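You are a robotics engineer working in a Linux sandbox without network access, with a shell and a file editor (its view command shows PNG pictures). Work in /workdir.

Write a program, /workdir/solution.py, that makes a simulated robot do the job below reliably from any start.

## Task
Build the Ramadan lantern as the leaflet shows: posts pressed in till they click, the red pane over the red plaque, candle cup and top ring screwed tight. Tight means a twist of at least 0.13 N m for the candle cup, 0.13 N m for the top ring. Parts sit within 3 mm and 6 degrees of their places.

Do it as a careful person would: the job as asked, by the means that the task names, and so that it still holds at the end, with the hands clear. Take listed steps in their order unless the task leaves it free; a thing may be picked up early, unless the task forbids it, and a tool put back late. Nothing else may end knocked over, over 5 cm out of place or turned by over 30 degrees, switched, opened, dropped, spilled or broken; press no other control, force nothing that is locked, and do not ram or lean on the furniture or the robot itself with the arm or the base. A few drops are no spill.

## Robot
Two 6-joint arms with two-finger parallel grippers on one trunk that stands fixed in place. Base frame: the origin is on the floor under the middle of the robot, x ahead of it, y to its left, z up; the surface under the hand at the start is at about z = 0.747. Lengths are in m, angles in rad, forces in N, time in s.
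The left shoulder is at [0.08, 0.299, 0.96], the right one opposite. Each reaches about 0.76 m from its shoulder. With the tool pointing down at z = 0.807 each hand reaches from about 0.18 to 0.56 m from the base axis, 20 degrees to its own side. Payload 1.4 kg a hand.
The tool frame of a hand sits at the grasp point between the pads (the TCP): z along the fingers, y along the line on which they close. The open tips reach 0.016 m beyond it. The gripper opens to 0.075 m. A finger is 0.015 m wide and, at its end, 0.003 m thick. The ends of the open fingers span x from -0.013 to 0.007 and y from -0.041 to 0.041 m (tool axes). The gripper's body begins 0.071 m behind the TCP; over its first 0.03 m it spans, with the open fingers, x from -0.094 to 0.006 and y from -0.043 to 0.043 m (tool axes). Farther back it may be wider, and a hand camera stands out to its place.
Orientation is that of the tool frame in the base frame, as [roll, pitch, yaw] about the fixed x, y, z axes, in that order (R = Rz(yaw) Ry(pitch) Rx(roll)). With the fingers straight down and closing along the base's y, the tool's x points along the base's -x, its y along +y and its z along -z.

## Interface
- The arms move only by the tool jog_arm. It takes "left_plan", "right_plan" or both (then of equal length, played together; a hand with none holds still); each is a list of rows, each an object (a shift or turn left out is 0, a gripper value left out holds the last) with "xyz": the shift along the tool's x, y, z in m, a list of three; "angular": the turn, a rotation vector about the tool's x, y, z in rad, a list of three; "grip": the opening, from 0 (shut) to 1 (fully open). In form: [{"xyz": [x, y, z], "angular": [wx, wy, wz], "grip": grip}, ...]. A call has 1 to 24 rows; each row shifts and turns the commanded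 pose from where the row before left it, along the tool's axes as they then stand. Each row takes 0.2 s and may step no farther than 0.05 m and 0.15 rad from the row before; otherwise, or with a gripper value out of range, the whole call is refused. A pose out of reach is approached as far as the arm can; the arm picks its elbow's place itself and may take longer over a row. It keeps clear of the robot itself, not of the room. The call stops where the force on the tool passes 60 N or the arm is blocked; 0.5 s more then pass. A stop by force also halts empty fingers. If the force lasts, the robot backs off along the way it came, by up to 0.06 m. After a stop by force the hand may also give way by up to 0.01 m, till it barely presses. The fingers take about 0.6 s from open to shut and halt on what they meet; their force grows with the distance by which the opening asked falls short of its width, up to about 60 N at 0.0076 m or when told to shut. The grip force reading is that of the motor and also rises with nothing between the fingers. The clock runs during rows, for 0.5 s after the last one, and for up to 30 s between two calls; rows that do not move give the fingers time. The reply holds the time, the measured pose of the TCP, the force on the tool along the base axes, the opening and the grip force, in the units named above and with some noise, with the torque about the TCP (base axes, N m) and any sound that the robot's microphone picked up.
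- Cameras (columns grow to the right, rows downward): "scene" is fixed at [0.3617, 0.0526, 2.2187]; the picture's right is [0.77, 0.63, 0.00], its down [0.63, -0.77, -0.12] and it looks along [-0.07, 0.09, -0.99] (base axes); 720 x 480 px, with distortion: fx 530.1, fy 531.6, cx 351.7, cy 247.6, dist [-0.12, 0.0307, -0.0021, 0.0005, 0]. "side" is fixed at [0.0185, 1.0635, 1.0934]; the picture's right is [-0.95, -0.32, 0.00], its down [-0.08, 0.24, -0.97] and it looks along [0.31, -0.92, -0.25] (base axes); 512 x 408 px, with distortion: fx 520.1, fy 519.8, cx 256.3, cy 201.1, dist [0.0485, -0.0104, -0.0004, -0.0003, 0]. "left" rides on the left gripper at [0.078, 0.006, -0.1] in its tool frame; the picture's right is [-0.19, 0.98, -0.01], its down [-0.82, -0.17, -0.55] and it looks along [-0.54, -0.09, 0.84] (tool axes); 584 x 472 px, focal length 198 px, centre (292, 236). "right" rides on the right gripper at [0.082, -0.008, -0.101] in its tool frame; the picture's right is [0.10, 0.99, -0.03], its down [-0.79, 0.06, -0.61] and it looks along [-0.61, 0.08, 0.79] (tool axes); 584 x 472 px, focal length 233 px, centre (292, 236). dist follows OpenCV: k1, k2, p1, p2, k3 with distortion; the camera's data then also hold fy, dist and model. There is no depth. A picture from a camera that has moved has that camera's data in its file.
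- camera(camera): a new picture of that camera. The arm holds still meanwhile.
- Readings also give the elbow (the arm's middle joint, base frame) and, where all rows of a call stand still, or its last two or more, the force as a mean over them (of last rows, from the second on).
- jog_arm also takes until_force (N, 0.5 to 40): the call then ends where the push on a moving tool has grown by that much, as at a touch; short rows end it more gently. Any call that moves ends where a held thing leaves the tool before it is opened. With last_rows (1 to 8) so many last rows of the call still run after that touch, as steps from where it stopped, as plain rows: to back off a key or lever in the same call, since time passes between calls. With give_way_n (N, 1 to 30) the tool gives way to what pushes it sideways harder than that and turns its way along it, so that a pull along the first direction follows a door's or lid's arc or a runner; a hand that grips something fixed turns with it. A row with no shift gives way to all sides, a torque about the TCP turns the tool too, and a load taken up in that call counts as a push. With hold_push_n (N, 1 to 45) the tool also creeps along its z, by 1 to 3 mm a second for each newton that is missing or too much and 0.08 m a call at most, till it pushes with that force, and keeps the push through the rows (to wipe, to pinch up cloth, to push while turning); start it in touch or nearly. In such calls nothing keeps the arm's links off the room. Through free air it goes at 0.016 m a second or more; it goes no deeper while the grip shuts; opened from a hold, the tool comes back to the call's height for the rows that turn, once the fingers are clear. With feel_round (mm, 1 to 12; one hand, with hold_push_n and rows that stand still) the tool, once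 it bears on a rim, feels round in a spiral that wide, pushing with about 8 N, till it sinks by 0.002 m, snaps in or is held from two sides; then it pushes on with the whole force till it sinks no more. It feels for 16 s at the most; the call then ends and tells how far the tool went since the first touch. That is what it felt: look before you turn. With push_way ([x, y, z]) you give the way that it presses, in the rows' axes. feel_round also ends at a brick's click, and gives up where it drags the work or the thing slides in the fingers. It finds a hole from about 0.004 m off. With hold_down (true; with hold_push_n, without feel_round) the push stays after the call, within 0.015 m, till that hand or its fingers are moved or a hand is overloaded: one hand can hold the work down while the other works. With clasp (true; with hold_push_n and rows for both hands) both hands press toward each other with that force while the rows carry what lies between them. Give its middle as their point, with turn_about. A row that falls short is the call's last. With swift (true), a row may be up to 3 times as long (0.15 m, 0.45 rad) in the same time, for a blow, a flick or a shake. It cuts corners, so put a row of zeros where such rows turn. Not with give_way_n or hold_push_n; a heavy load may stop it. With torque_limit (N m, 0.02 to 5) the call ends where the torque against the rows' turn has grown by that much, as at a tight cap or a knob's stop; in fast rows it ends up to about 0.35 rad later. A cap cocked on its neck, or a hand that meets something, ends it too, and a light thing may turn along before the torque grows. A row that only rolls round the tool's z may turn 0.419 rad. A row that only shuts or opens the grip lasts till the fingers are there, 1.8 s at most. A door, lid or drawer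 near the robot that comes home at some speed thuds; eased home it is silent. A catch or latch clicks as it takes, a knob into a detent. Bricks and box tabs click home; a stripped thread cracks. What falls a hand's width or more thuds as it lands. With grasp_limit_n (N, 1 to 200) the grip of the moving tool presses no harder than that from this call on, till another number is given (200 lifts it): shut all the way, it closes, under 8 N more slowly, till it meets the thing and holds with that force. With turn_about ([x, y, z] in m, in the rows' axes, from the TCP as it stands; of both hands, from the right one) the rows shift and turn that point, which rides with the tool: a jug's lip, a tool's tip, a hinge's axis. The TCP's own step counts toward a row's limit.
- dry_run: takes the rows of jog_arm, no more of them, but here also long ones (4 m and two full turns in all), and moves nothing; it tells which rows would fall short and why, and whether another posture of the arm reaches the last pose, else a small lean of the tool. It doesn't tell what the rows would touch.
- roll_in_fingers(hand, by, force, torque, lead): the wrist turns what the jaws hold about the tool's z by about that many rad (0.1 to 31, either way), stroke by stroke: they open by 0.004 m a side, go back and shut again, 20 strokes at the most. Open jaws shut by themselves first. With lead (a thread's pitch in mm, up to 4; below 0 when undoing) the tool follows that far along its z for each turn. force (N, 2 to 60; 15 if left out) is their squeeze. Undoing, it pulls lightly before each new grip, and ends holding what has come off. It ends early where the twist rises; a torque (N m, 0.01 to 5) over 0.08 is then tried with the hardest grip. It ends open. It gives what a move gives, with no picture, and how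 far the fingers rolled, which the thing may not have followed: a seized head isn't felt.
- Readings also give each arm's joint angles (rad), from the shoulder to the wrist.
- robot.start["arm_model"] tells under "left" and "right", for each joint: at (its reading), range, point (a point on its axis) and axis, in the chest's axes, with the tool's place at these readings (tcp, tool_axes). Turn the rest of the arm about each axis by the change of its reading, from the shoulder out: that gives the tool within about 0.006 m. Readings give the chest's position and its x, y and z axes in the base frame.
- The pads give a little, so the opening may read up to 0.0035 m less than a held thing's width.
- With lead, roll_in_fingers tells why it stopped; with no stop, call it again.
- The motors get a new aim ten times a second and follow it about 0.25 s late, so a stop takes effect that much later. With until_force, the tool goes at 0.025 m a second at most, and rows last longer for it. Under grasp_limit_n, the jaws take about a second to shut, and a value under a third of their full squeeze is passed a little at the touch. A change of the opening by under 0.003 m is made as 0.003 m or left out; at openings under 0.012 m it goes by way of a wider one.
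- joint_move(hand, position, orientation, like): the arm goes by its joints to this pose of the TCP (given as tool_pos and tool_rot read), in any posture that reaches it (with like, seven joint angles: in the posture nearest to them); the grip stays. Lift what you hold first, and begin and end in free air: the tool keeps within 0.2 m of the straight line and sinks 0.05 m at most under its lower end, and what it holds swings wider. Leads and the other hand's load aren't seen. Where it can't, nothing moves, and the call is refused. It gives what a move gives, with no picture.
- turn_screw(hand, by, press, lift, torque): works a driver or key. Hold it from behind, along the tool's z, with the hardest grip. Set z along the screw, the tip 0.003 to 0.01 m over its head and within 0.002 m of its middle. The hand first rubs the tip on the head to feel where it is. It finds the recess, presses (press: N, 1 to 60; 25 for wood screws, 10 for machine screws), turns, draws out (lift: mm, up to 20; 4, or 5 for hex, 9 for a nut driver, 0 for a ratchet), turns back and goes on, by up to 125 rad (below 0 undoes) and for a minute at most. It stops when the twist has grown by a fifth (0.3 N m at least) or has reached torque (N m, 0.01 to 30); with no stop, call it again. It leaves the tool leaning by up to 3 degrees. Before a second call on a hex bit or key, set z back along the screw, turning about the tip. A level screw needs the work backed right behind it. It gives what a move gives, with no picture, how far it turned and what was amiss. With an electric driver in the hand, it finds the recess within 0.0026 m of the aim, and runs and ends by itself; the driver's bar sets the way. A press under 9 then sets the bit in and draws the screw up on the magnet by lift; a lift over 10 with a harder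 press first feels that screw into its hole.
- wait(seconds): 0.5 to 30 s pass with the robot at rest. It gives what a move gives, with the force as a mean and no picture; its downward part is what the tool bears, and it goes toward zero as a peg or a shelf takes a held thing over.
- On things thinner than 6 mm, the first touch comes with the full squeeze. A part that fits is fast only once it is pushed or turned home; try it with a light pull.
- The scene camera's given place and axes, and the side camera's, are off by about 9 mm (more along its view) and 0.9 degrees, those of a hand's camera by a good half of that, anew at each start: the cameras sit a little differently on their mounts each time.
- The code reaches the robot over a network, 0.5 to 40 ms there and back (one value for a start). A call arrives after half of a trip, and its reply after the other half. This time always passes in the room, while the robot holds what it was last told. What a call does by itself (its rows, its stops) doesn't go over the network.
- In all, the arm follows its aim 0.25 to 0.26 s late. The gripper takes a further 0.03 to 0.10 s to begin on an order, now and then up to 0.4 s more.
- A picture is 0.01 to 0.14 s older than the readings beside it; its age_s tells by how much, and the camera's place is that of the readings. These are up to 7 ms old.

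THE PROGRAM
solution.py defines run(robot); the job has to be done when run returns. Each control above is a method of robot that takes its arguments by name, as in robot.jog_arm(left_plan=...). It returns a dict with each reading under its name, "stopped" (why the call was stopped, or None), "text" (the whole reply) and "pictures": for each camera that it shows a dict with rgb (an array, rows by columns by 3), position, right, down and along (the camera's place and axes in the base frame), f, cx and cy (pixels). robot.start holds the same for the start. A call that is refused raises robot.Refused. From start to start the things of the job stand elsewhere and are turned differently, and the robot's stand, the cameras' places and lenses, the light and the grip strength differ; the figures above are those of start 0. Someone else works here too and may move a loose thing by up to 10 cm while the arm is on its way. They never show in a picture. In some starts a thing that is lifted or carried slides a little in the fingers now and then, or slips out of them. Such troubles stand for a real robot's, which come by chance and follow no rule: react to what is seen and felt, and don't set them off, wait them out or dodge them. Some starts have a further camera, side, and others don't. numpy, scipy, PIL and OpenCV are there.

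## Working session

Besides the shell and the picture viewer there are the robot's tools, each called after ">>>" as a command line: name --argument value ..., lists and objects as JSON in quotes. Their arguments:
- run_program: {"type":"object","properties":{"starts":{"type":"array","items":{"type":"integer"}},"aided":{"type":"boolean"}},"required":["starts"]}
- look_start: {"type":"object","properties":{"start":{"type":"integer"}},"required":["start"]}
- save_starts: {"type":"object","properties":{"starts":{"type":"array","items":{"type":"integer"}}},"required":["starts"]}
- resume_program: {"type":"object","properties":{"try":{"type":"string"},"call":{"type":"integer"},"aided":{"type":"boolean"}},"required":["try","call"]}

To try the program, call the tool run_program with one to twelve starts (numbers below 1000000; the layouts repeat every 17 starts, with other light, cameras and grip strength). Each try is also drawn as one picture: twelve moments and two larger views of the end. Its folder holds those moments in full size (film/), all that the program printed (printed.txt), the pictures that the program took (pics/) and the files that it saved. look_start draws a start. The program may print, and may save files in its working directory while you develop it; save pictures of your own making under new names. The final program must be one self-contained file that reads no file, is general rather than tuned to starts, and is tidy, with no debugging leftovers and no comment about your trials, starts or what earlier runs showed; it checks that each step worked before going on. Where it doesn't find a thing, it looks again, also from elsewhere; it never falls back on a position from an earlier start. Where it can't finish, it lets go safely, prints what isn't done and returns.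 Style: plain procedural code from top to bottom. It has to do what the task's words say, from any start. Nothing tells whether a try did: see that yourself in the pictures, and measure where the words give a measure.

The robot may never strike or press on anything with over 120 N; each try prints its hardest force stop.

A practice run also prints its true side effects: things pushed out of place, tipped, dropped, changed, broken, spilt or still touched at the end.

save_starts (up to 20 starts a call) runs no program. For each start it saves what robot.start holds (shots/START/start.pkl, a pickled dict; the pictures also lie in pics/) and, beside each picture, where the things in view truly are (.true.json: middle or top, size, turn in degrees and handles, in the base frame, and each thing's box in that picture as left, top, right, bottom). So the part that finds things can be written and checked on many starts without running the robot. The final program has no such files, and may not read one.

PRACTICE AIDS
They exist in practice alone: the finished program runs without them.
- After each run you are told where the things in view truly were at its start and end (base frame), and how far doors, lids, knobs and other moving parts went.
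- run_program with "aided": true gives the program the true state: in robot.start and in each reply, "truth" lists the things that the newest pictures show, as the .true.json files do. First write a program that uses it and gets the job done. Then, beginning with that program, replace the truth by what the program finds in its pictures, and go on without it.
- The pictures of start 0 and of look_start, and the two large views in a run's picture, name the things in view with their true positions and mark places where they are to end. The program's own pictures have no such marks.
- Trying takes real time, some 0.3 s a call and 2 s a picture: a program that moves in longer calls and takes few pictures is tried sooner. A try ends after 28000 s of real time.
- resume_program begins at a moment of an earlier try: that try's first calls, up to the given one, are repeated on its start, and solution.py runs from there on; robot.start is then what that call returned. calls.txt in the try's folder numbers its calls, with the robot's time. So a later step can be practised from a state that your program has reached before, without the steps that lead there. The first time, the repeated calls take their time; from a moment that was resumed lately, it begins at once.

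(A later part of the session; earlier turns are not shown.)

```bash
cd /workdir && cat src/f_planning.py src/g_motion.py
```

```text
# ---------------------------------------------------------------- keeping clear

TRUNK = np.array([faces_of(block(-0.3, 0.16, -0.44, 0.44, 0.6, 0.86)), faces_of(block(-0.1, 0, -0.04, 0.04, 0.8, 1.6))]
                 + [faces_of(np.vstack([circle(0.055, -0.1), circle(0.055, 0.09)]) + FOOT[hand]) for hand in HANDS])
BALL = unit(np.vstack([np.eye(3), -np.eye(3), block(-1, 1, -1, 1, -1, 1)]))
LINK_RADIUS = 0.042
OPEN = 0.075
TUCKED = [np.array([0, -0.1, 1.45, 1.3, 0, 0]), np.array([0, -0.6, 1.7, 1.2, 0, 0]), np.array([0, 0.1, 1.0, 1.1, 0, 0])]
PARKED = {'left': TUCKED[0] + [0.9, 0, 0, 0, 0, 0], 'right': TUCKED[0] - [0.7, 0, 0, 0, 0, 0]}


def links(hand, q):
    """Points along an arm, from its shoulder to its wrist."""
    places = apply(ARM[hand]['base'], FOOT[hand] + skeleton(q + ARM[hand]['offset'])[0])
    return np.vstack([np.linspace(places[1], places[2], 5), np.linspace(places[2], places[3], 5)[1:], places[4]])


def arm_solids(hand, q, width):
    balls = [np.c_[BALL, -BALL @ centre - LINK_RADIUS] for centre in links(hand, q)]
    return np.vstack([placed(gripper(hand, width)['faces'], true_pose(hand, q, ARM[hand])), balls])


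def obstacles(things, arms=()):
    """What to keep clear of: the furniture, some things and, with room to spare, some arms' solids."""
    return {'faces': np.vstack([WORLD['furniture'], solids_of(things)] + [faces - [0, 0, 0, 0.025] for faces in arms]),
            'skin': np.vstack([np.zeros((0, 3))] + [skin(thing) for thing in things])}


def gap_to(room, points, faces):
    """The gap between a body, given by its skin and its solids, and the obstacles or the table."""
    centre = points.mean(0)
    reach = norm(points - centre).max() + 0.04
    near_faces = room['faces'][(room['faces'] @ np.r_[centre, 1]).max(1) < reach]
    near_skin = room['skin'][norm(room['skin'] - centre) < reach]
    return min(distance(points, near_faces).min(), distance(near_skin, faces).min(initial=0.04),
               points[:, 2].min() - WORLD['table'])


def clearance(hand, q, width, room, load=None, slack=0.0):
    """The smallest gap round an arm and its load. The fingertips count as farther off by the slack."""
    T, shape = true_pose(hand, q, ARM[hand]), gripper(hand, width)
    faces = placed(shape['faces'], T)
    gaps = [gap_to(room, apply(T, shape['fingers']), faces[[0, 2]]) + slack,
            gap_to(room, apply(T, shape['body']), np.delete(faces, [0, 2], 0)),
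            distance(links(hand, q)[3:], room['faces']).min() - LINK_RADIUS,
            distance(apply(forward(hand, q), np.vstack(shape['solids'])), TRUNK).min()]
    if load:
        carried = {'kind': load['kind'], 'T': T @ load['hold']}
        gaps.append(gap_to(room, skin(carried), solids_of([carried])))
    return min(gaps)


def effort(hand, a, b):
    """About how far the hand travels between two postures, its turn counted in."""
    return norm((b - a) * [0.45, 0.45, 0.4, 0.3, 0.25, 0.15])


def route(hand, start, goal, width, room, load):
    """Postures that lead from one to another with nothing in the way, or None."""
    gap = cache(lambda *q: clearance(hand, np.array(q), width, room, load))

    def clear(a, b):
        for q in np.linspace(a, b, int(effort(hand, a, b) / 0.02) + 2):
            wanted = min(0.028, *(gap(*end) - 0.002 + 0.1 * effort(hand, q, end) for end in (start, goal)))
            if gap(*q) < wanted:
                return False
        return True

    def lifted(q, tucked, share):
        return q + share * (tucked - q) * [0, 1, 1, 1, 1, 0]

    rng, shares = np.random.default_rng(0), (0, 0.25, 0.55, 1)
    ways = [[start, lifted(start, tucked, a), lifted(goal, tucked, b), goal]
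            for tucked in TUCKED for a in shares for b in shares]
    ways.sort(key=lambda way: sum(effort(hand, a, b) for a, b in zip(way, way[1:])))
    for _ in range(150):
        tucked = TUCKED[rng.integers(len(TUCKED))]
        asides = [np.clip(lifted(q, tucked, rng.uniform(0, 0.6)) + rng.normal(0, 0.2, 6), Q_LOW + 0.1, Q_HIGH - 0.1)
                  for q in (start, goal)]
        ways.append([start, asides[0], lifted(asides[0], tucked, 1), lifted(asides[1], tucked, 1), asides[1], goal])
    return next((way[1:] for way in ways if all(b[2] > FOREARM_BEND + 0.2 and clear(a, b) for a, b in zip(way, way[1:]))), None)


# ---------------------------------------------------------------- choosing grasps and viewpoints

# Per kind, in mm: the height at which the pads take it, its width there, and how deep it goes into its seat.
GRIP = {'cup': (23, 32, STUD), 'candle': (44, 22, CUP_TOP - CUP_FLOOR), 'post': (POST_TOP - 15, 16, PEG),
        'pane': (PANE_TOP - 7, 3, PANE_TOP + 1), 'roof': (62, 42, SKIRT), 'ring': (6, 22, STUD)}
PAD = 0.009
TILTS = np.radians([15, 0, 25, 35, -15, -30, 45, 52, 60, 67, 75, -45, -60, -70, -80, 82, 90, -90, 104])


def grasp(point, heading, tilt):
    """The tool's pose with the middle of its pads at a point."""
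    return pose(pointing(heading, tilt), point) @ shift(0, 0, -PAD)


def grasps(thing, unusual):
    """Ways to take a thing: heading and tilt in its own frame, how far back along a pane's top, how far the jaws
    stand askew, and how much wider than the thing they open."""
    kind, rng = thing['kind'], np.random.default_rng(0)
    sides = SYMMETRY[kind] if kind in ('post', 'pane') else 0
    if not unusual:
        headings = np.arange(sides) * 2 * np.pi / sides if sides else bearing(thing['T'][2]) + np.arange(24) * np.pi / 12
        return [(heading, tilt, 0, 0, 0.012 if kind == 'pane' else 0.016) for heading in headings for tilt in TILTS]
    ways = rng.uniform([0, -1.5, 0, -0.5, 0.009], [2 * np.pi, 1.8, 14, 0.5, 0.013], (3000, 5))
    if sides:
        ways[:, 0] -= wrap(ways[:, 0], 2 * np.pi / sides)
    return ways * [1, 1, kind == 'pane', kind == 'pane', 1]


def strain(q):
    """How near a posture is to the joints' limits and to a straight elbow."""
    return np.square(np.maximum(1 - np.r_[q - Q_LOW, Q_HIGH - q, (q[2] - FOREARM_BEND - 0.2) / 2] / 0.25, 0)).sum()


def cost_of(hand, T, heights, width=None, room=None, slack=0.004):
    """What it costs to hold the tool at some heights over a pose: endless where it can't, more where it is tight."""
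    postures = []
    for height in heights:
        postures.append(joints_for(hand, raised(T, height)))
        if postures[-1] is None:
            return np.inf
    gap = min(clearance(hand, q, width, room, slack=slack) for q in postures) if room else 1
    return np.inf if gap < 0.006 else max(map(strain, postures)) + 2 * max(0, 1 - (gap - 0.006) / 0.012) ** 2


def pick_options(thing, unusual=False):
    """The grasps that can be reached with level jaws, cheapest first."""
    kind, room, mm, options = thing['kind'], obstacles(all_but(thing)), WORLD['mm'], []
    lying = thing['T'][2, 2] < 0.7
    for heading, tilt, back, skew, spare in grasps(thing, unusual):
        point = rz(heading) @ [-back, 0, GRIP[kind][0] + 0.15 * back] * mm
        G = grasp(point, heading, tilt) @ shift(0, 0, -0.002 * lying)
        T, opening = thing['T'] @ about(point, rz(skew)) @ G, GRIP[kind][1] * mm + spare + 0.025 * abs(skew)
        for hand in HANDS if abs(T[2, 1]) < 0.2 and T[2, 2] < -0.2 else ():
            cost = cost_of(hand, T, (0, 0.035), opening, room, 0.014 if lying else 0.004)
            cost += 0.5 * (tilt - 0.25) ** 2 + 2 * abs(skew) + 0.01 * back + 60 * (0.016 - spare)
            if cost < np.inf:
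                options.append({'cost': cost, 'hand': hand, 'at': inv(thing['T']) @ T, 'hold': inv(G), 'opening': opening})
    if not unusual and min([option['cost'] for option in options], default=np.inf) > 1:
        options += pick_options(thing, True)
    return sorted(options, key=lambda option: option['cost'])


def place_option(kind, hand, hold, seat, room=None):
    """The cheapest of a held part's like poses in its seat: cost and pose."""
    count, best = SYMMETRY[kind] if kind in ('post', 'pane', 'roof') else 24, (np.inf, None)
    heights, opening = (0, GRIP[kind][2] * WORLD['mm'] + 0.02), GRIP[kind][1] * WORLD['mm'] + 0.01
    for T in [seat @ pose(rz(2 * np.pi * k / count)) for k in range(count)]:
        q = joints_for(hand, T @ inv(hold))
        if q is not None and strain(q) + 0.1 * q[5] ** 2 < best[0]:
            cost = cost_of(hand, T @ inv(hold), heights, opening, room, 0.008) + 0.1 * q[5] ** 2
            best = min(best, (cost, T), key=lambda pair: pair[0])
    return best


def transfer(kind, options, seat, room=None):
    """The cheapest of some grasps for taking a part and putting it into its seat: cost and grasp."""
    best = (np.inf, None)
    for option in options:
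        if option['cost'] + 0.1 < best[0]:
            cost = option['cost'] + place_option(kind, option['hand'], option['hold'], seat, room)[0]
            best = min(best, (cost, option), key=lambda pair: pair[0])
    return best


def foot(hand):
    return apply(ARM[hand]['base'], FOOT[hand])


def stroke_option(hand, point, room=None):
    """The best clockwise stroke about the upright through a point: worth, tilt, first and last heading."""
    best = (0, 0, 0, 0)
    for tilt in (0.25, 0.45, 0, 0.65, 0.85, -0.25):
        first, headings = None, bearing(point - foot(hand)) + np.linspace(1.8, -1.8, 19)
        for heading in headings if best[0] < 3.4 - abs(tilt - 0.25) else ():
            if cost_of(hand, grasp(point, heading, tilt), (0.006,), 0.048, room) < 2:
                first = heading if first is None else first
                best = max(best, (first - heading - abs(tilt - 0.25), tilt, first, heading))
            else:
                first = None
    return best


def seat_of(name, number=0):
    """Where a part belongs, in the plinth's frame; a post in the socket with the given number."""
    mm, kind = WORLD['mm'], kind_of(name)
    if kind == 'post':
        return pose(p=square(SOCKET, PLINTH_TOP - PEG)[number] * mm)
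    if kind == 'pane':
        return pose(rz((2, 3, 1, 0)[WORLD['panes'].index(name)] * QUARTER)) @ shift(0, -SOCKET * mm, PLINTH_TOP * mm)
    roof = POST_TOP - PEG - SKIRT
    return shift(0, 0, (PLINTH_TOP + {'cup': 0, 'candle': CUP_FLOOR, 'roof': roof, 'ring': roof + DOME_TOP}[kind]) * mm)


def building_spot():
    """A free pose for the plinth, turned clockwise from where it is, at which the hands can do all the rest."""
    plinth, spots, best = THINGS['plinth'], [], (np.inf, None)
    room = obstacles(all_but(plinth, THINGS['cup']))
    options = {name: pick_options(THINGS[name]) for name in (*PANE_COLOURS, 'post 1', 'roof', 'candle')}
    options = {name: found[:8] + found[8::len(found) // 8 + 1] for name, found in options.items() if found}
    for x, y in product(np.arange(-0.3, 0.31, 0.02), np.arange(-0.285, -0.08, 0.02)):
        spot = np.r_[apply(THINGS['leaflet']['T'], [x, y, 0])[:2], plinth['T'][2, 3]]
        way = np.linspace(plinth['T'][:3, 3], spot, 4)[1:, None] + circle(0.094, 0.008, 24) * WORLD['mm'] / MM
        tight = max(0, 0.012 - distance(way.reshape(-1, 3), room['faces']).min())
        crowded = max(0, 0.16 - distance([spot + 0.08 * UP], room['faces'])[0])
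        far = {hand: norm((spot - foot(hand))[:2]) for hand in HANDS}
        stretch = sum(max(0, far[found[0]['hand']] - 0.42) ** 2 for found in options.values())
        cost = 200 * tight + 15 * crowded + 300 * (min(far.values()) - 0.35) ** 2 + 30 * stretch
        spots.append((cost + 3 * norm(spot - plinth['T'][:3, 3]), *spot))
    for cost, *spot in sorted(spots)[:8]:
        loop = spot + seat_of('ring')[:3, 3] + LOOP_MIDDLE * WORLD['mm'] * UP
        cost += (3.6 - max(stroke_option(hand, loop)[0] for hand in HANDS)) ** 2 / 2
        for turn in np.arange(8) * np.pi / 12 if cost < best[0] else ():
            T = pose(rz(-turn) @ plinth['T'][:3, :3], spot)
            costs = [min(9, transfer(kind_of(name), found, T @ seat_of(name))[0] - found[0]['cost'])
                     for name, found in options.items()]
            best = min(best, (cost + 0.1 * turn + sum(costs), T, costs), key=lambda pair: pair[0])
    note('spot', best[0], np.array(best[2]))  # DEV
    return best[1]


def viewpoints(hand, points, others, arms=()):
    """Postures from which a hand's camera sees some points: worth, posture and the direction of its view."""
    target, room, found = points.mean(0), obstacles(THINGS.values(), arms), []
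    ahead = bearing(target - foot(hand))
    for heading, tilt, roll in product(ahead + np.array([-1, -0.5, 0, 0.5, 1]), (0, 0.45, 0.85, 1.25), (-1.5, 0, 1.5)):
        for away in (0.08, 0.12, 0.16, 0.21, 0.27, 0.35):
            T = pose(pointing(heading, tilt, roll), target) @ shift(-0.02, 0, -away)
            q = joints_for(hand, T, 0.1)
            if q is not None and clearance(hand, q, OPEN, room) > 0.03:
                view = {'hand': hand, 'T': T @ ARM[hand]['mount'], 'f': ARM[hand]['f'], 'width': OPEN,
                        'hands': np.vstack([WORLD['furniture'] + [0, 0, 0, 0.004], *arms])}
                way = target - view['T'][:3, 3]
                found.append((share_seen(view, points, others) ** 2 / norm(way), q, unit(way)))
                break
    return found




# ---------------------------------------------------------------- moving and looking
# A step that doesn't work raises RuntimeError, with what was seen or felt.

GIVE = 1 / np.array([400, 400, 400, 20, 20, 15])   # how far a motor falls behind its aim, rad per N m
STILL = {'xyz': [0, 0, 0]}


def require(condition, trouble):
    if not condition:
        raise RuntimeError(trouble)


def reading(hand, name):
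    return WORLD['reply'][f'{hand}_{name}']


def read_pose(hand):
    return pose(Rotation.from_euler('xyz', reading(hand, 'tool_rot')).as_matrix(), reading(hand, 'tool_pos'))


def lens_pose(picture):
    u, _, vt = np.linalg.svd(np.column_stack([picture['right'], picture['down'], picture['along']]))
    return pose(u @ vt, picture['position'])


def posture(hand):
    return inverse(hand, read_pose(hand))


def tool(hand):
    return true_pose(hand, posture(hand), ARM[hand])


def jog(hand, rows, **options):
    arm = ARM[hand]
    for first in range(0, len(rows), 24):
        reply = WORLD['reply'] = WORLD['robot'].jog_arm(**{hand + '_plan': rows[first:first + 24]}, **options)
        if arm['load']:
            arm['load']['T'] = tool(hand) @ arm['load']['hold']
        if reply['stopped'] or 'out of reach' in reply['text']:
            arm.update(aim=posture(hand), goal=tool(hand), lag=np.zeros(6))
            raise RuntimeError(f"the {hand} arm stopped: {reply['stopped'] or 'out of reach'}")


def drive(hand, aims, still=0, **options):
    """Leads the motors' aims through some postures."""
    poses = [forward(hand, ARM[hand]['aim'])]
    for a, b in zip([ARM[hand]['aim'], *aims], aims):
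        coarse = np.array([forward(hand, q) for q in np.linspace(a, b, 7)])
        steps = np.linalg.inv(coarse[:-1]) @ coarse[1:]
        count = int(6 * max(norm(steps[:, :3, 3]).max() / 0.042, norm(rotvec(steps[:, :3, :3])).max() / 0.13)) + 1
        poses += [forward(hand, q) for q in np.linspace(a, b, count + 1)[1:]]
    steps = [inv(A) @ B for A, B in zip(poses, poses[1:])]
    ARM[hand]['aim'] = aims[-1]
    jog(hand, [{'xyz': D[:3, 3].tolist(), 'angular': rotvec(D[:3, :3]).tolist()} for D in steps] + [STILL] * still, **options)


def set_jaws(hand, opening, force=200):
    jog(hand, [{'grip': min(float(opening) / OPEN, 1.0)}], grasp_limit_n=force)


def pushing(hand, q, force):
    """How far the aims have to lie beyond a posture for the pads to push down with a force."""
    places, axes, R = skeleton(q)
    levers = places[5] - R @ (WRIST - PAD * UP) - places
    return (GIVE + ARM[hand]['flex']) * np.cross(levers, axes)[:, 2] * force


def aims_for(hand, poses, force=0.0):
    postures = [joints_for(hand, T, 0.0) for T in poses]
    require(all(q is not None for q in postures), f"the {hand} hand can't reach that far")
    ARM[hand]['goal'] = poses[-1]
    return [q + ARM[hand]['lag'] + pushing(hand, q, force) for q in postures]


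def glide(hand, T, step=0.012, force=0.0, still=0):
    """Moves the tool in a straight line."""
    drive(hand, aims_for(hand, line(ARM[hand]['goal'], T, step), force), still)


def off_goal(hand):
    """How far the foot of the load, or the middle of the pads, is from where it should be."""
    tip = ARM[hand]['load']['hold'][:3, 3] if ARM[hand]['load'] else PAD * UP
    return apply(tool(hand), tip) - apply(ARM[hand]['goal'], tip)


def home_in(hand, T, tolerance=0.4 * MM):
    """Moves the tool in a straight line, then shifts the aims till it really is there."""
    arm = ARM[hand]
    glide(hand, T, 0.008)
    for _ in range(6):
        note('     home', off_goal(hand) * 1000, level=3)  # DEV
        if norm(off_goal(hand) * [1, 1, 0.5]) < tolerance:
            break
        arm['lag'] = np.clip(arm['lag'] + 0.75 * (joints_for(hand, T, 0.0) - posture(hand)), -0.02 - GIVE, 0.02 + GIVE)
        glide(hand, T)


def solids_now(hand):
    return arm_solids(hand, posture(hand), reading(hand, 'width'))


def room_for(hand, *left_out):
    return obstacles(all_but(ARM[hand]['load'], *left_out), [solids_now(OTHER[hand])])


def travel(hand, q, still=1):
    """Takes an arm to a posture, round whatever is in the way."""
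    arm = ARM[hand]
    require(q is not None, f"the {hand} hand can't reach that far")
    if effort(hand, posture(hand), q) > 0.015:
        way = route(hand, posture(hand), q, reading(hand, 'width'), room_for(hand), arm['load'])
        require(way, f'no free way for the {hand} arm')
        arm.update(goal=true_pose(hand, q, arm), lag=np.zeros(6))
        drive(hand, [b for a, b in zip([posture(hand), *way], way) if norm(b - a) > 1e-6], still)


def look(hand):
    arm, picture = ARM[hand], WORLD['robot'].camera(camera=hand)['pictures'][hand]
    view = {'hand': hand, 'q': inverse(hand, lens_pose(picture) @ inv(arm['bracket'])), 'rgb': picture['rgb'],
            'f': arm['f'], 'width': reading(hand, 'width'), 'other': (posture(OTHER[hand]), reading(OTHER[hand], 'width'))}
    place_views([view])
    return view


def survey_postures(hand):
    """Postures of all sorts, high over the table, that look at the whole bench."""
    postures = []
    for i, heading in enumerate(np.linspace(*{'left': (1.35, -0.85), 'right': (-0.6, 1.0)}[hand], 22)):
        far, high, tilt, lean, roll = (0.5 + i * np.array([0.618, 0.414, 0.732, 0.449, 0.16])) % 1
        R = pointing(heading, 0.65 * tilt) @ rx(0.9 * lean - 0.45) @ rz(1.6 * np.sin(2 * np.pi * roll))
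        reached = (joints_for(hand, pose(R, FOOT[hand] + rz(heading) @ [reach, 0, 0.09 * high - 0.005]), 0.06)
                   for reach in np.arange(0.26 + 0.08 * far + 0.05 * tilt, 0.2, -0.02))
        postures += [q for q in reached if q is not None][:1]
    return postures


def wake(robot):
    WORLD.update(robot=robot, reply=robot.start, errors=np.zeros(2 * len(ARM_SPREAD)), table=0.75, built=[])
    make_shapes(1.0)
    for hand in HANDS:
        picture = robot.start['pictures'][hand]
        ARM[hand] = {'bracket': inv(read_pose(hand)) @ lens_pose(picture), 'f': picture['f'], 'load': None}
        ARM[hand].update(arm_from(np.zeros(len(ARM_SPREAD)), hand), aim=posture(hand), lag=np.zeros(6))
        drive(hand, [PARKED[hand]])


def survey():
    """Calibrates the arms, and finds the leaflet, the parts and the furniture."""
    views = []
    for hand in HANDS:
        for q in survey_postures(hand):
            drive(hand, [q], 2)
            views.append(look(hand))
        drive(hand, [PARKED[hand]])
    points = calibrate(views)
    learn_greys(views)
    require(find_leaflet(views, points), 'the leaflet is not to be seen')
    level_on(THINGS['leaflet'], views)
    WORLD['panes'] = read_leaflet(views)
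    require(find_plinth(views), 'the plinth is not to be seen')
    WORLD['table'] = THINGS['plinth']['T'][2, 3]
    WORLD['built'].append(THINGS['plinth'])
    require(turn_to_plaque(views), 'the red plaque is not to be seen')
    missing = find_parts(['roof', *POSTS, 'cup', 'ring', *PANE_COLOURS, 'candle'], views, bench())
    find_parts(missing, views, bench())
    blocks = find_blocks(views, BOARD * WORLD['mm'], np.multiply((250, 280), WORLD['mm']), 0.003, 2)
    blocks += find_blocks(views, 0.085, (0.22, 0.286), 0.016, 1)
    trunk = pose(rz(bearing(foot('left') - foot('right')) - QUARTER), foot('left')) @ shift(*-FOOT['left'])
    WORLD['furniture'] = np.array([*placed(TRUNK, trunk), *map(faces_of, blocks)])
    return views
```

```bash
cd /workdir && cat src/h_steps.py src/c_calibration.py dev/harness.py dev/z3.py dev/z5.py dev/z6.py tools/mk.py tools/env.py tools/show.py
```

```text
# ---------------------------------------------------------------- taking and placing

def park(hand):
    travel(hand, PARKED[hand], 0)


def nearer_hand(point):
    return min(HANDS, key=lambda hand: norm(point - foot(hand)))


def look_around(hand, points, others, count, known=()):
    """Views of some points from directions as unlike each other, and some known ones, as the hand can find."""
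    options, views, known = viewpoints(hand, points, others, [solids_now(OTHER[hand])]), [], list(known)
    if reading(hand, 'width') < 0.07:
        set_jaws(hand, OPEN)
    while options and len(views) < count:
        options.sort(key=lambda option: option[0] * min([0.9] + [norm(np.cross(option[2], way)) for way in known]))
        _, q, way = options.pop()
        travel(hand, q, 2)
        views.append(look(hand))
        known.append(way)
    return views


def look_closer(name):
    thing = THINGS[name]
    hand = nearer_hand(middle(thing))
    park(OTHER[hand])
    views = look_around(hand, skin(thing)[::3], all_but(thing), 3)
    before = thing['T']  # DEV
    score = settle(thing, views)
    note('closer', name, score, (thing['T'] - before)[:3, 3] * 1000, np.degrees(rotvec((thing['T'] @ inv(before))[:3, :3])))  # DEV
    keep('closer' + name, views)  # DEV
    require(score > 0.58, f'the {name} is not where it was')
    return thing


def rise(hand, height):
    """Lifts the tool straight up, as far as the arm allows."""
    T = ARM[hand]['goal']
    while height > 0 and joints_for(hand, raised(T, 0.005)) is not None:
        T, height = raised(T, 0.005), height - 0.005
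    glide(hand, T)


def take(thing, option):
    hand, kind = option['hand'], thing['kind']
    park(OTHER[hand])
    set_jaws(hand, option['opening'])
    travel(hand, joints_for(hand, raised(thing['T'] @ option['at'], 0.035)), 2)
    views = [look(hand)]
    before = thing['T']  # DEV
    score = fit([thing], views, (3, 3, 1, 0.3, 0.3, 1), (6, 4, 3, 2))[0]
    note('pregrasp', score, contrast(thing, views), (thing['T'] - before)[:3, 3] * 1000)  # DEV
    keep('pregrasp', views)  # DEV
    T = thing['T'] @ option['at']
    home_in(hand, raised(T, 0.028), 1.5 * MM)
    home_in(hand, T, 0.8 * MM)
    set_jaws(hand, 0, 30 if kind in ('pane', 'candle') else 200)
    brief(hand, 'gripped', GRIP[kind][1] * WORLD['mm'])  # DEV
    require(abs(reading(hand, 'width') + 0.0008 - GRIP[kind][1] * WORLD['mm']) < 0.003, f"the {thing['name']} isn't in the jaws")
    thing['hold'], ARM[hand]['load'] = option['hold'], thing
    glide(hand, raised(T, 0.03), 0.004)
    rise(hand, 0.1)


def register(views):
    """Fits the lantern to each view in turn, and moves the earlier views along with it."""
    plinth, scores = THINGS['plinth'], []
    for n, view in enumerate(views):
        before = plinth['T']
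        scores.append(fit(WORLD['built'], [view], (3, 3, 2, 0.3, 0.3, 1.5), (6, 4, 3, 2, 1.5))[0])
        note('   lantern', view['hand'], scores[-1], (plinth['T'] - before)[:3, 3] * 1000, np.degrees(rotvec((plinth['T'] @ inv(before))[:3, :3])), level=2)  # DEV
        for earlier in views[:n]:
            earlier['T'] = plinth['T'] @ inv(before) @ earlier['T']
    return scores


def measure(hand):
    """Measures with both cameras how the load lies in the hand and where the lantern stands."""
    thing, views = ARM[hand]['load'], [look(OTHER[hand]), look(hand)]
    register(views)
    pads = tool(hand) @ shift(0, 0, PAD)
    score = fit([thing], views, (2, 1.5, 2, 1.2, 3, 1.2), (6, 4, 3, 2, 1.5), pads)[0]
    D = inv(thing['hold']) @ inv(tool(hand)) @ thing['T']  # DEV
    note('   held', score, D[:3, 3] * 1000, np.degrees(rotvec(D[:3, :3])), level=2)  # DEV
    keep('measure', views)  # DEV
    thing['hold'] = inv(tool(hand)) @ thing['T']
    return score


def misfit(thing, seat):
    """Where a part's foot is, seen from its seat."""
    return (inv(THINGS['plinth']['T'] @ seat) @ thing['T'])[:3, 3]


def bring(hand, seat):
    """Carries the load over its seat and sets the other camera on it; returns the seat, turned as suits the hand."""
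    thing, plinth = ARM[hand]['load'], THINGS['plinth']
    cost, T = place_option(thing['kind'], hand, thing['hold'], plinth['T'] @ seat, room_for(hand))
    require(cost < np.inf, f"the {thing['name']} can't be put in with this grip")
    travel(hand, joints_for(hand, raised(T @ inv(thing['hold']), GRIP[thing['kind']][2] * WORLD['mm'] + 0.02)))
    points = apply(thing['T'], np.vstack([square(0.01, 0.01), square(0.01, -0.015), square(0.03, -0.01)]))
    own = unit(points.mean(0) - (tool(hand) @ ARM[hand]['mount'])[:3, 3])
    look_around(OTHER[hand], points, all_but(thing), 1, [own, UP])
    return inv(plinth['T']) @ T


def over(hand, seat, height):
    """The tool's pose that holds the load at a height over its seat."""
    return THINGS['plinth']['T'] @ raised(seat, height) @ inv(ARM[hand]['load']['hold'])


def start_in(hand, seat):
    """Sets the load into the mouth of its seat."""
    thing = ARM[hand]['load']
    mouth = GRIP[thing['kind']][2] * WORLD['mm']
    measure(hand)
    home_in(hand, over(hand, seat, mouth + 0.005), MM)
    for tries in range(10):
        measure(hand)
        note('   at', misfit(thing, seat) * 1000 - [0, 0, mouth * 1000])  # DEV
        aside = shift(*rz(2.4 * tries)[:, 0] * 0.5 * MM * np.sqrt(tries)) @ seat
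        home_in(hand, over(hand, aside, mouth + 0.002))
        glide(hand, over(hand, aside, mouth - 0.005), MM, still=1)
        brief(hand, '   tap', misfit(thing, seat) * 1000 - [0, 0, mouth * 1000])  # DEV
        measure(hand)
        note('   seen', misfit(thing, seat) * 1000 - [0, 0, mouth * 1000])  # DEV
        if misfit(thing, seat)[2] < mouth - 0.0025:
            return
        glide(hand, over(hand, seat, mouth + 0.004))
    require(False, f"the {thing['name']} doesn't go in")
# ---------------------------------------------------------------- calibration of both arms from their pictures

CENTRE = np.array([291.5, 235.5])
SIZE = np.array([584, 472])
USUAL_FLEX = np.array([0, 0.0008, 0.0015, 0.006, 0.02, 0])
# How far each may be off: joint offsets, joint flex, camera mount (shift, turn), foot of the arm (shift, turn).
ARM_SPREAD = np.r_[[0.04] * 6, 1e-8, 0.0005, 0.001, 0.004, 0.012, 1e-8, np.repeat([0.006, 0.008, 0.015, 0.01], 3)]


def arm_from(x, hand):
    return {'offset': x[:6], 'flex': USUAL_FLEX + x[6:12], 'mount': ARM[hand]['bracket'] @ nudge(x[12:18]),
            'base': shift(*FOOT[hand]) @ nudge(x[18:24]) @ shift(*-FOOT[hand])}


def lens_poses(views, x):
    arms = {hand: arm_from(part, hand) for hand, part in zip(HANDS, x.reshape(2, -1))}
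    return np.array([true_pose(v['hand'], v['q'], arms[v['hand']]) @ arms[v['hand']]['mount'] for v in views])


def features(view):
    sift = cv2.SIFT_create(nfeatures=900, contrastThreshold=0.015, enable_precise_upscale=True)
    keys, looks = sift.detectAndCompute(cv2.cvtColor(view['rgb'], cv2.COLOR_RGB2GRAY), beside_gripper(view, 25))
    if len(keys) < 2:
        return np.zeros((2, 2)), np.zeros((2, 128), np.float32)
    return (np.array([k.pt for k in keys]) - CENTRE) / view['f'], np.sqrt(looks / looks.sum(1, keepdims=True))


def matches(one, other, found, found_other):
    """Pairs of features in two views that look alike and agree with one motion of the camera."""
    likeness = found[1] @ found_other[1].T
    rows, best = np.arange(len(likeness)), likeness.argmax(1)
    first = likeness[rows, best]
    likeness[rows, best] = 0
    pairs = np.c_[rows, best][1 - first < 0.6 * (1 - likeness.max(1))]
    a, b = found[0][pairs[:, 0]], found_other[0][pairs[:, 1]]
    plane = unit(np.cross(rays(one, a * one['f'] + CENTRE), one['T'][:3, 3] - other['T'][:3, 3]))
    likely = (np.abs((plane * rays(other, b * other['f'] + CENTRE)).sum(1)) < 0.25) & (norm(a - b) > 0.02)
    if likely.sum() < 14:
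        return []
    _, agree = cv2.findEssentialMat(a[likely], b[likely], np.eye(3), cv2.RANSAC, 0.99, 0.9 / one['f'], 100)
    return [] if agree is None or agree.sum() < 12 else pairs[likely][agree.ravel() > 0]


def sightings(views):
    """For the features seen in three views or more: the view, the feature's number and its place in the view."""
    found, parent, tracks = [features(view) for view in views], {}, {}

    def root(key):
        while parent.setdefault(key, key) != key:
            key = parent[key]
        return key

    for i, one in enumerate(views):
        for j, other in enumerate(views[:i]):
            if norm(apply(one['T'], 0.3 * UP) - apply(other['T'], 0.3 * UP)) < 0.55:
                for a, b in matches(one, other, found[i], found[j]):
                    parent[root((i, a))] = root((j, b))
    for key in list(parent):
        tracks.setdefault(root(key), []).append(key)
    tracks = [t for t in tracks.values() if 3 <= len(t) == len({i for i, _ in t})]
    table = np.array([(i, n, *found[i][0][a]) for n, track in enumerate(tracks) for i, a in track])
    return table[:, 0].astype(int), table[:, 1].astype(int), table[:, 2:]


def bundle_adjust(views, x):
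    """Fits both arms' errors, a little slack for each view, and the features' places to the sightings."""
    seen_in, point, seen_at = sightings(views)
    spread = np.r_[ARM_SPREAD[:18], [1e-8] * 6, ARM_SPREAD]
    prior = (0.3 / np.r_[spread, np.tile(np.repeat([0.0003, 0.001], 3), len(views))]) ** 2
    f = np.array([view['f'] for view in views])[seen_in, None]
    count, size, slack = point.max() + 1, 6 * len(views), np.zeros((len(views), 6))
    first = np.unique(point, return_index=True)[1]
    C = lens_poses(views, x)[seen_in[first]]
    middle = C[:, :3, 3].mean(0)
    way = unit(np.einsum('nij,nj->ni', C[:, :3, :3], np.c_[seen_at[first], np.ones(count)]))
    X = np.c_[C[:, :3, 3] - middle + way * 0.3 / np.maximum(-way[:, 2:], 0.3), np.ones(count)]
    for turn in range(24):
        X, C = unit(X), lens_poses(views, x)
        if turn % 8 == 0:
            moved = [np.linalg.inv(C) @ lens_poses(views, x + 1e-5 * e) for e in np.eye(len(x))]
            chain = np.column_stack([np.c_[D[:, :3, 3], rotvec(D[:, :3, :3])].ravel() / 1e-5 for D in moved])
            chain = np.c_[chain, np.eye(size)]
        P = np.array([inv(c @ nudge(s)) @ shift(*middle) for c, s in zip(C, slack)])[seen_in, :3]
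        Y = np.einsum('nij,nj->ni', P, X[point])
        depth = np.maximum(Y[:, 2:], 0.02)
        miss = (Y[:, :2] / depth - seen_at) * f
        weight = (Y[:, 2:] > 0.02) / np.hypot(1, norm(miss)[:, None] / max(0.4, 60 * 0.7 ** turn))
        by_ray = np.concatenate([np.tile(np.eye(2), (len(Y), 1, 1)), -(Y[:, :2] / depth)[..., None]], 2)
        by_ray *= (f * weight / depth)[..., None]
        by_point = by_ray @ P
        by_view = np.concatenate([-by_ray * X[point, 3, None, None], np.cross(by_ray, Y[:, None])], 2)
        stiff, pull = X[:, :, None] * X[:, None] * 1e6 + np.eye(4) * 30, np.zeros((count, 4))
        np.add.at(stiff, point, by_point.transpose(0, 2, 1) @ by_point)
        np.add.at(pull, point, np.einsum('nij,ni->nj', by_point, miss * weight))
        soft = np.linalg.cholesky(np.linalg.inv(stiff))
        coupling = np.zeros((len(views), 6, count, 4))
        coupling[seen_in, :, point] = by_view.transpose(0, 2, 1) @ by_point @ soft[point]
        coupling, pull = coupling.reshape(size, -1), np.einsum('pij,pi->pj', soft, pull).ravel()
        if turn >= 3:
            H, g = np.zeros((len(views), 6, len(views), 6)), np.zeros((len(views), 6))
            np.add.at(H, (seen_in, slice(None), seen_in), by_view.transpose(0, 2, 1) @ by_view)
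            np.add.at(g, seen_in, np.einsum('nij,ni->nj', by_view, miss * weight))
            H = chain.T @ (H.reshape(size, size) - coupling @ coupling.T) @ chain + np.diag(prior)
            step = -np.linalg.solve(H, chain.T @ (g.ravel() - coupling @ pull) + prior * np.r_[x, slack.ravel()])
            x, slack = x + step[:len(x)], slack + step[len(x):].reshape(-1, 6)
            pull = pull + (chain @ step) @ coupling
        X = X - np.einsum('pij,pj->pi', soft, pull.reshape(-1, 4))
    sure = (np.bincount(point[norm(miss) < 0.8], minlength=count) >= 3) & (X[:, 3] > 0.3)
    note('bundle', len(views), 'points', count, 'median', np.median(norm(miss)), 'slack', slack.std(0) * 1000)  # DEV
    return x, X[sure, :3] / X[sure, 3:] + middle


def calibrate(views):
    """Calibrates both arms, places the views anew and returns the features' places."""
    WORLD['errors'], points = bundle_adjust(views, WORLD['errors'])
    for hand, x in zip(HANDS, WORLD['errors'].reshape(2, -1)):
        ARM[hand].update(arm_from(x, hand))
    place_views(views)
    return points




import os, pickle, time, traceback
np.set_printoptions(precision=2, suppress=True, linewidth=220)
cv2.setNumThreads(1)
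DEV = {'calls': 0, 'pics': 0, 'level': 2, 't0': time.time(), 'truth': {}, 'n': 0}
def short(n): return n.replace('lantern ', '').replace(' glass pane', '').replace('corner ', '').replace('candle cup', 'cup').replace('top ', '')
def note(*a, level=1):
    if level <= DEV['level']: print(f"#{DEV['calls']}", *[round(float(x), 3) if isinstance(x, (float, np.floating)) else x for x in a], flush=True)
class Proxy:
    def __init__(self, robot): self.robot = robot; self.start = robot.start; self.Refused = robot.Refused
    def __getattr__(self, name):
        def call(**kw):
            r = getattr(self.robot, name)(**kw); DEV['calls'] += 1; DEV['pics'] += name == 'camera'
            if name == 'camera' and r.get('truth'): DEV['truth'] = r['truth']
            extra = {k: v for k, v in r.items() if not k.startswith(('left_', 'right_', 'chest')) and 'allow a turn' not in k and k not in ('text', 'pictures', 'truth', 'time', 'arm_model') and v is not None}
            if extra and name != 'camera': note('   >>', str(extra)[:400])
            return r
        return call
def tell(*names):
    note('   TRUE', [(short(t['name']), t['centre'], t.get('yaw'), t.get('tilt')) for t in DEV['truth'] if short(t['name']) in names])
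def state():
    return (DEV['calls'], ARM, {k: v for k, v in WORLD.items() if k != 'robot'} | {'reply': {k: v for k, v in WORLD['reply'].items() if k != 'pictures'}}, THINGS)
def checkpoint(tag, extra=None):
    pickle.dump(state() + (extra,), open(f"state_{tag.replace(' ', '')}.pkl", 'wb'))
    note(f"== {tag}: sim {WORLD['reply']['time']:.0f}s real {time.time() - DEV['t0']:.0f}s cpu {time.process_time():.0f}s pics {DEV['pics']}")
def keep(tag, views):
    small = [{**v, 'rgb': None} for v in views]
    pickle.dump(state() + (small,), open(f"keep_{DEV['calls']:04d}_{tag.replace(' ', '')}.pkl", 'wb'))
_look = look
def look(hand):
    v = _look(hand); v['pic'] = DEV['pics'] - 1; return v
def restore(robot, path):
    DEV['calls'], arm, world, things, extra = pickle.load(open('/workdir/runs/' + path, 'rb'))
    ARM.update(arm); WORLD.update(world, robot=robot); THINGS.update(things); make_shapes(WORLD['mm'] / MM)
    return extra
def brief(hand, *tag):
    r = WORLD['reply']
    note(*tag, 'F', np.array(r.get(hand + '_mean force', r[hand + '_force'])), 'M', r[hand + '_wrist_torque'], 'w', r[hand + '_width'])
def fetch(name, number=0):
    thing = look_closer(name); seat = seat_of(name, number)
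    cost, option = transfer(thing['kind'], pick_options(thing), THINGS['plinth']['T'] @ seat, obstacles(all_but(thing)))
    note('option', cost, option['hand'], np.degrees(np.arctan2(-option['at'][2,0],-option['at'][2,2])))
    take(thing, option); h = option['hand']
    seat = bring(h, seat); checkpoint('over' + name, (h, seat)); start_in(h, seat); checkpoint('in' + name, (h, seat)); tell(thing['kind'], name, 'plinth')
    return h, seat
def run(robot):
    restore(robot, '017_start17/state_survey.pkl')
    trunk = pose(rz(bearing(foot('left') - foot('right')) - QUARTER), foot('left')) @ shift(*-FOOT['left'])
    WORLD['furniture'] = np.array([*placed(TRUNK, trunk), *WORLD['furniture'][:-1]])
    fetch('cup')
def twist(hand, point, angle, force, step=0.12):
    start = ARM[hand]['goal']
    turns = np.linspace(0, -angle, int(abs(angle) / step) + 2)[1:]
    drive(hand, aims_for(hand, [about(point, rz(turn)) @ start for turn in turns], force))
def yawlag(h): return 1000 * rotvec((tool(h) @ inv(ARM[h]['goal']))[:3, :3])[2]
def run(robot):
    h, seat = restore(robot, '021_start17/state_incup.pkl'); thing = THINGS['cup']; mm = WORLD['mm']; plinth = THINGS['plinth']
    DEV['level'] = 1
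    twist(h, middle(thing), 0.6, 3); brief(h, 'first')
    glide(h, ARM[h]['goal']); set_jaws(h, 0.045); ARM[h]['load'] = None; WORLD['built'].append(thing)
    thing['T'] = plinth['T'] @ raised(seat, misfit(thing, seat)[2])
    rise(h, 0.035); park(OTHER[h])
    for n in range(14):
        point = apply(thing['T'], 23 * mm * UP)
        _, tilt, first, last = stroke_option(h, point, room_for(h, thing))
        if n == 0: travel(h, joints_for(h, raised(grasp(point, first, tilt), 0.03)))
        else: twist(h, point, last - first, 0)
        y0 = bearing(plinth['T'][:, 0]); register([look(h)])
        point = apply(thing['T'], 23 * mm * UP)
        home_in(h, grasp(point, first, tilt), 0.7 * MM); set_jaws(h, 0)
        checkpoint(f'stroke{n}', (h, seat, point)); tell('cup', 'plinth')
        out = []
        for k in range(7):
            twist(h, point, (first - last) / 7, 3); out.append((reading(h, 'wrist_torque')[2], round(yawlag(h)), reading(h, 'force')[2]))
        note(n, out)
        glide(h, ARM[h]['goal']); set_jaws(h, 0.045)
        thing['T'] = raised(thing['T'], -0.0005)
        if sorted(o[0] for o in out)[-2] > 0.13: break
def twist(hand, point, angle, force, step=0.12):
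    start = ARM[hand]['goal']
    turns = np.linspace(0, -angle, int(abs(angle) / step) + 2)[1:]
    drive(hand, aims_for(hand, [about(point, rz(turn)) @ start for turn in turns], force))
def yawlag(h): return 1000 * rotvec((tool(h) @ inv(ARM[h]['goal']))[:3, :3])[2]
def fetch(name, number=0):
    thing = look_closer(name); seat = seat_of(name, number)
    cost, option = transfer(thing['kind'], pick_options(thing), THINGS['plinth']['T'] @ seat, obstacles(all_but(thing)))
    note('option', cost, option['hand'], np.degrees(np.arctan2(-option['at'][2,0],-option['at'][2,2])))
    take(thing, option); h = option['hand']
    seat = bring(h, seat); checkpoint('over' + name, (h, seat)); start_in(h, seat); checkpoint('in' + name, (h, seat)); tell(thing['kind'], name, 'plinth')
    return h, seat
def run(robot):
    restore(robot, '022_start17/state_end.pkl'); thing = THINGS['cup']; mm = WORLD['mm']; plinth = THINGS['plinth']; h = 'left'
    M = about(plinth['T'][:3, 3], rz(np.radians(-112))); 
    for t in WORLD['built']: t['T'] = shift(0, 0.005, 0) @ M @ t['T']
    rise(h, 0.1); register([look(h)]); register([look(h)])
    thing['T'] = plinth['T'] @ seat_of('cup')
    for name in ('post 1', 'candle'):
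        h, seat = fetch(name); thing = THINGS[name]
        for z in (4, 2, 0):
            glide(h, over(h, seat, z * MM), MM, still=2); brief(h, z, misfit(thing, seat) * 1000)
        for f in (3, 6, 10, 15, 20, 25, 30, 35, 40, 0) if name == 'post 1' else (3, 6, 0):
            glide(h, over(h, seat, 0), force=f, still=2); brief(h, 'push', f, misfit(thing, seat) * 1000, (ARM[h]['aim'] - posture(h)) * 1000)
        measure(h); note('seen', misfit(thing, seat) * 1000)
        set_jaws(h, 0.03); ARM[h]['load'] = None; WORLD['built'].append(thing); rise(h, 0.05); look(h); tell('post', 'plinth', 'candle', 'cup'); park(OTHER[h])
        checkpoint(name)
"""mk.py final | mk.py dev [experiment.py]"""
import sys,glob
src=''.join(open(f).read() for f in sorted(glob.glob('/workdir/src/*.py')))
if sys.argv[1]=='final':
    src=''.join(l for l in src.splitlines(True) if not l.rstrip().endswith('# DEV'))
else:
    src="import os\nos.environ['OPENBLAS_NUM_THREADS']='1'\n"+src+open('/workdir/dev/harness.py').read()
    if len(sys.argv)>2: src+=open(sys.argv[2]).read()
    src+='''
_run = run
def run(robot):
    try: _run(Proxy(robot))
    except Exception: print(traceback.format_exc())
    checkpoint('end')
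'''
open('/workdir/solution.py','w').write(src)
compile(src,'solution.py','exec')
import os
os.environ['OPENBLAS_NUM_THREADS']='1'
import sys,glob,pickle,time
sys.path.insert(0,'/workdir/tools')
from v import grid
for f in sorted(glob.glob('/workdir/src/*.py')): exec(compile(open(f).read(),f,'exec'))
cv2.setNumThreads(1)
np.set_printoptions(precision=2,suppress=True,linewidth=200)
VERB=[1]
def note(*a,level=1):
    if level<=VERB[0]: print(*[round(float(x),3) if isinstance(x,(float,np.floating)) else x for x in a])
def short(n): return n.replace('lantern ', '').replace(' glass pane', '').replace('corner ', '').replace('candle cup', 'cup').replace('top ', '')
def load_survey(s):
    arm,views=pickle.load(open(sorted(glob.glob(f'/workdir/runs/*_start{s}/survey.pkl'))[0],'rb'))
    ARM.clear();SHAPES.clear();THINGS.clear();WORLD.clear();ARM.update(arm);WORLD['errors']=np.zeros(48)
    for h in HANDS: ARM[h].update(arm_from(np.zeros(24),h))
    for v in views: v['other']=(PARKED[OTHER[v['hand']]],0.075)
    place_views(views);make_shapes(1.0)
    th={}
    for v in views:
        for t in v.pop('truth') or []:
            L=th.setdefault(short(t['name']),[])
            if all(norm(np.array(t['centre'])-u['centre'])>0.01 for u in L): L.append(t)
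    return views,th
def load_cal(s):
    views,th=load_survey(s);arm,WORLD['errors'],P=pickle.load(open(f'/workdir/view/cal/{s}.pkl','rb'));[ARM[h].update(arm_from(x,h)) for h,x in zip(HANDS,WORLD['errors'].reshape(2,-1))];place_views(views)
    return views,th,P
def draw(v,things,zoom=4,pad=14,size=360):
    M=[]
    for t in things:
        o=outline(t['kind'],apply(inv(t['T']),v['T'][:3,3]));M.append(apply(t['T'],o[:,:3]))
    M=np.vstack(M);ok=~hidden(M,v['T'][:3,3],np.vstack([solids_of(things),in_the_way(v,all_but(*things))]))
    uv=project(v,M);a=np.clip(uv.min(0)-pad,0,[570,460]).astype(int);b=np.clip(uv.max(0)+pad,a+8,[584,472]).astype(int)
    zoom=size/max(b-a)
    im=cv2.resize((255*(v['rgb'][a[1]:b[1],a[0]:b[0]]/255.)**0.8).astype(np.uint8),None,fx=zoom,fy=zoom,interpolation=cv2.INTER_CUBIC)
    for p in (uv[ok]-a+0.5)*zoom-0.5:
        if np.abs(p).max()<5000: cv2.circle(im,tuple(np.round(p*16).astype(int)),12,(0,255,255),-1,cv2.LINE_AA,4)
    return im[::-1,::-1]
def load_stage(s,tag='p'):
    views,th,P=load_cal(s);a,w,t=pickle.load(open(f'/workdir/view/cal/{tag}{s}.pkl','rb'))[:3];ARM.update(a);WORLD.update(w);THINGS.update(t);place_views(views);make_shapes(w['mm']/MM)
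    return views,th,P
def load_state(path):
    calls,arm,world,things,extra=pickle.load(open(path if path[0]=='/' or path.startswith('runs') else '/workdir/runs/'+path,'rb'))
    ARM.clear();SHAPES.clear();THINGS.clear();WORLD.clear();ARM.update(arm);WORLD.update(world);THINGS.update(things);make_shapes(WORLD['mm']/MM)
    return extra
def load_keep(path,first=0):
    views=load_state(path);d=os.path.dirname(path if path[0]=='/' or path.startswith('runs') else '/workdir/runs/'+path)
    F=sorted((f for f in glob.glob(d+'/pics/*.png') if '/000_' not in f),key=lambda f:int(os.path.basename(f).split('_')[0]))
    for v in views: v['rgb']=cv2.imread(F[v['pic']])[...,::-1].copy()
    return views
exec(open('/workdir/tools/env.py').read())
ims=[]
for pat in sys.argv[2:]:
  for f in sorted(glob.glob(f'runs/{sys.argv[1]}*/keep_*{pat}*.pkl')):
    views=load_keep(f);L=[a['load'] for a in ARM.values() if a['load']]
    if os.environ.get('T'): L=[THINGS[n] for n in os.environ['T'].split(',')]
    if os.environ.get('B') or not L: L=L+WORLD['built']
    ims+=[draw(v,L,size=int(os.environ.get('S',380)),pad=int(os.environ.get('P',14))) for v in views]
grid(ims,int(os.environ.get('C',4)),'view/a.png')
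```

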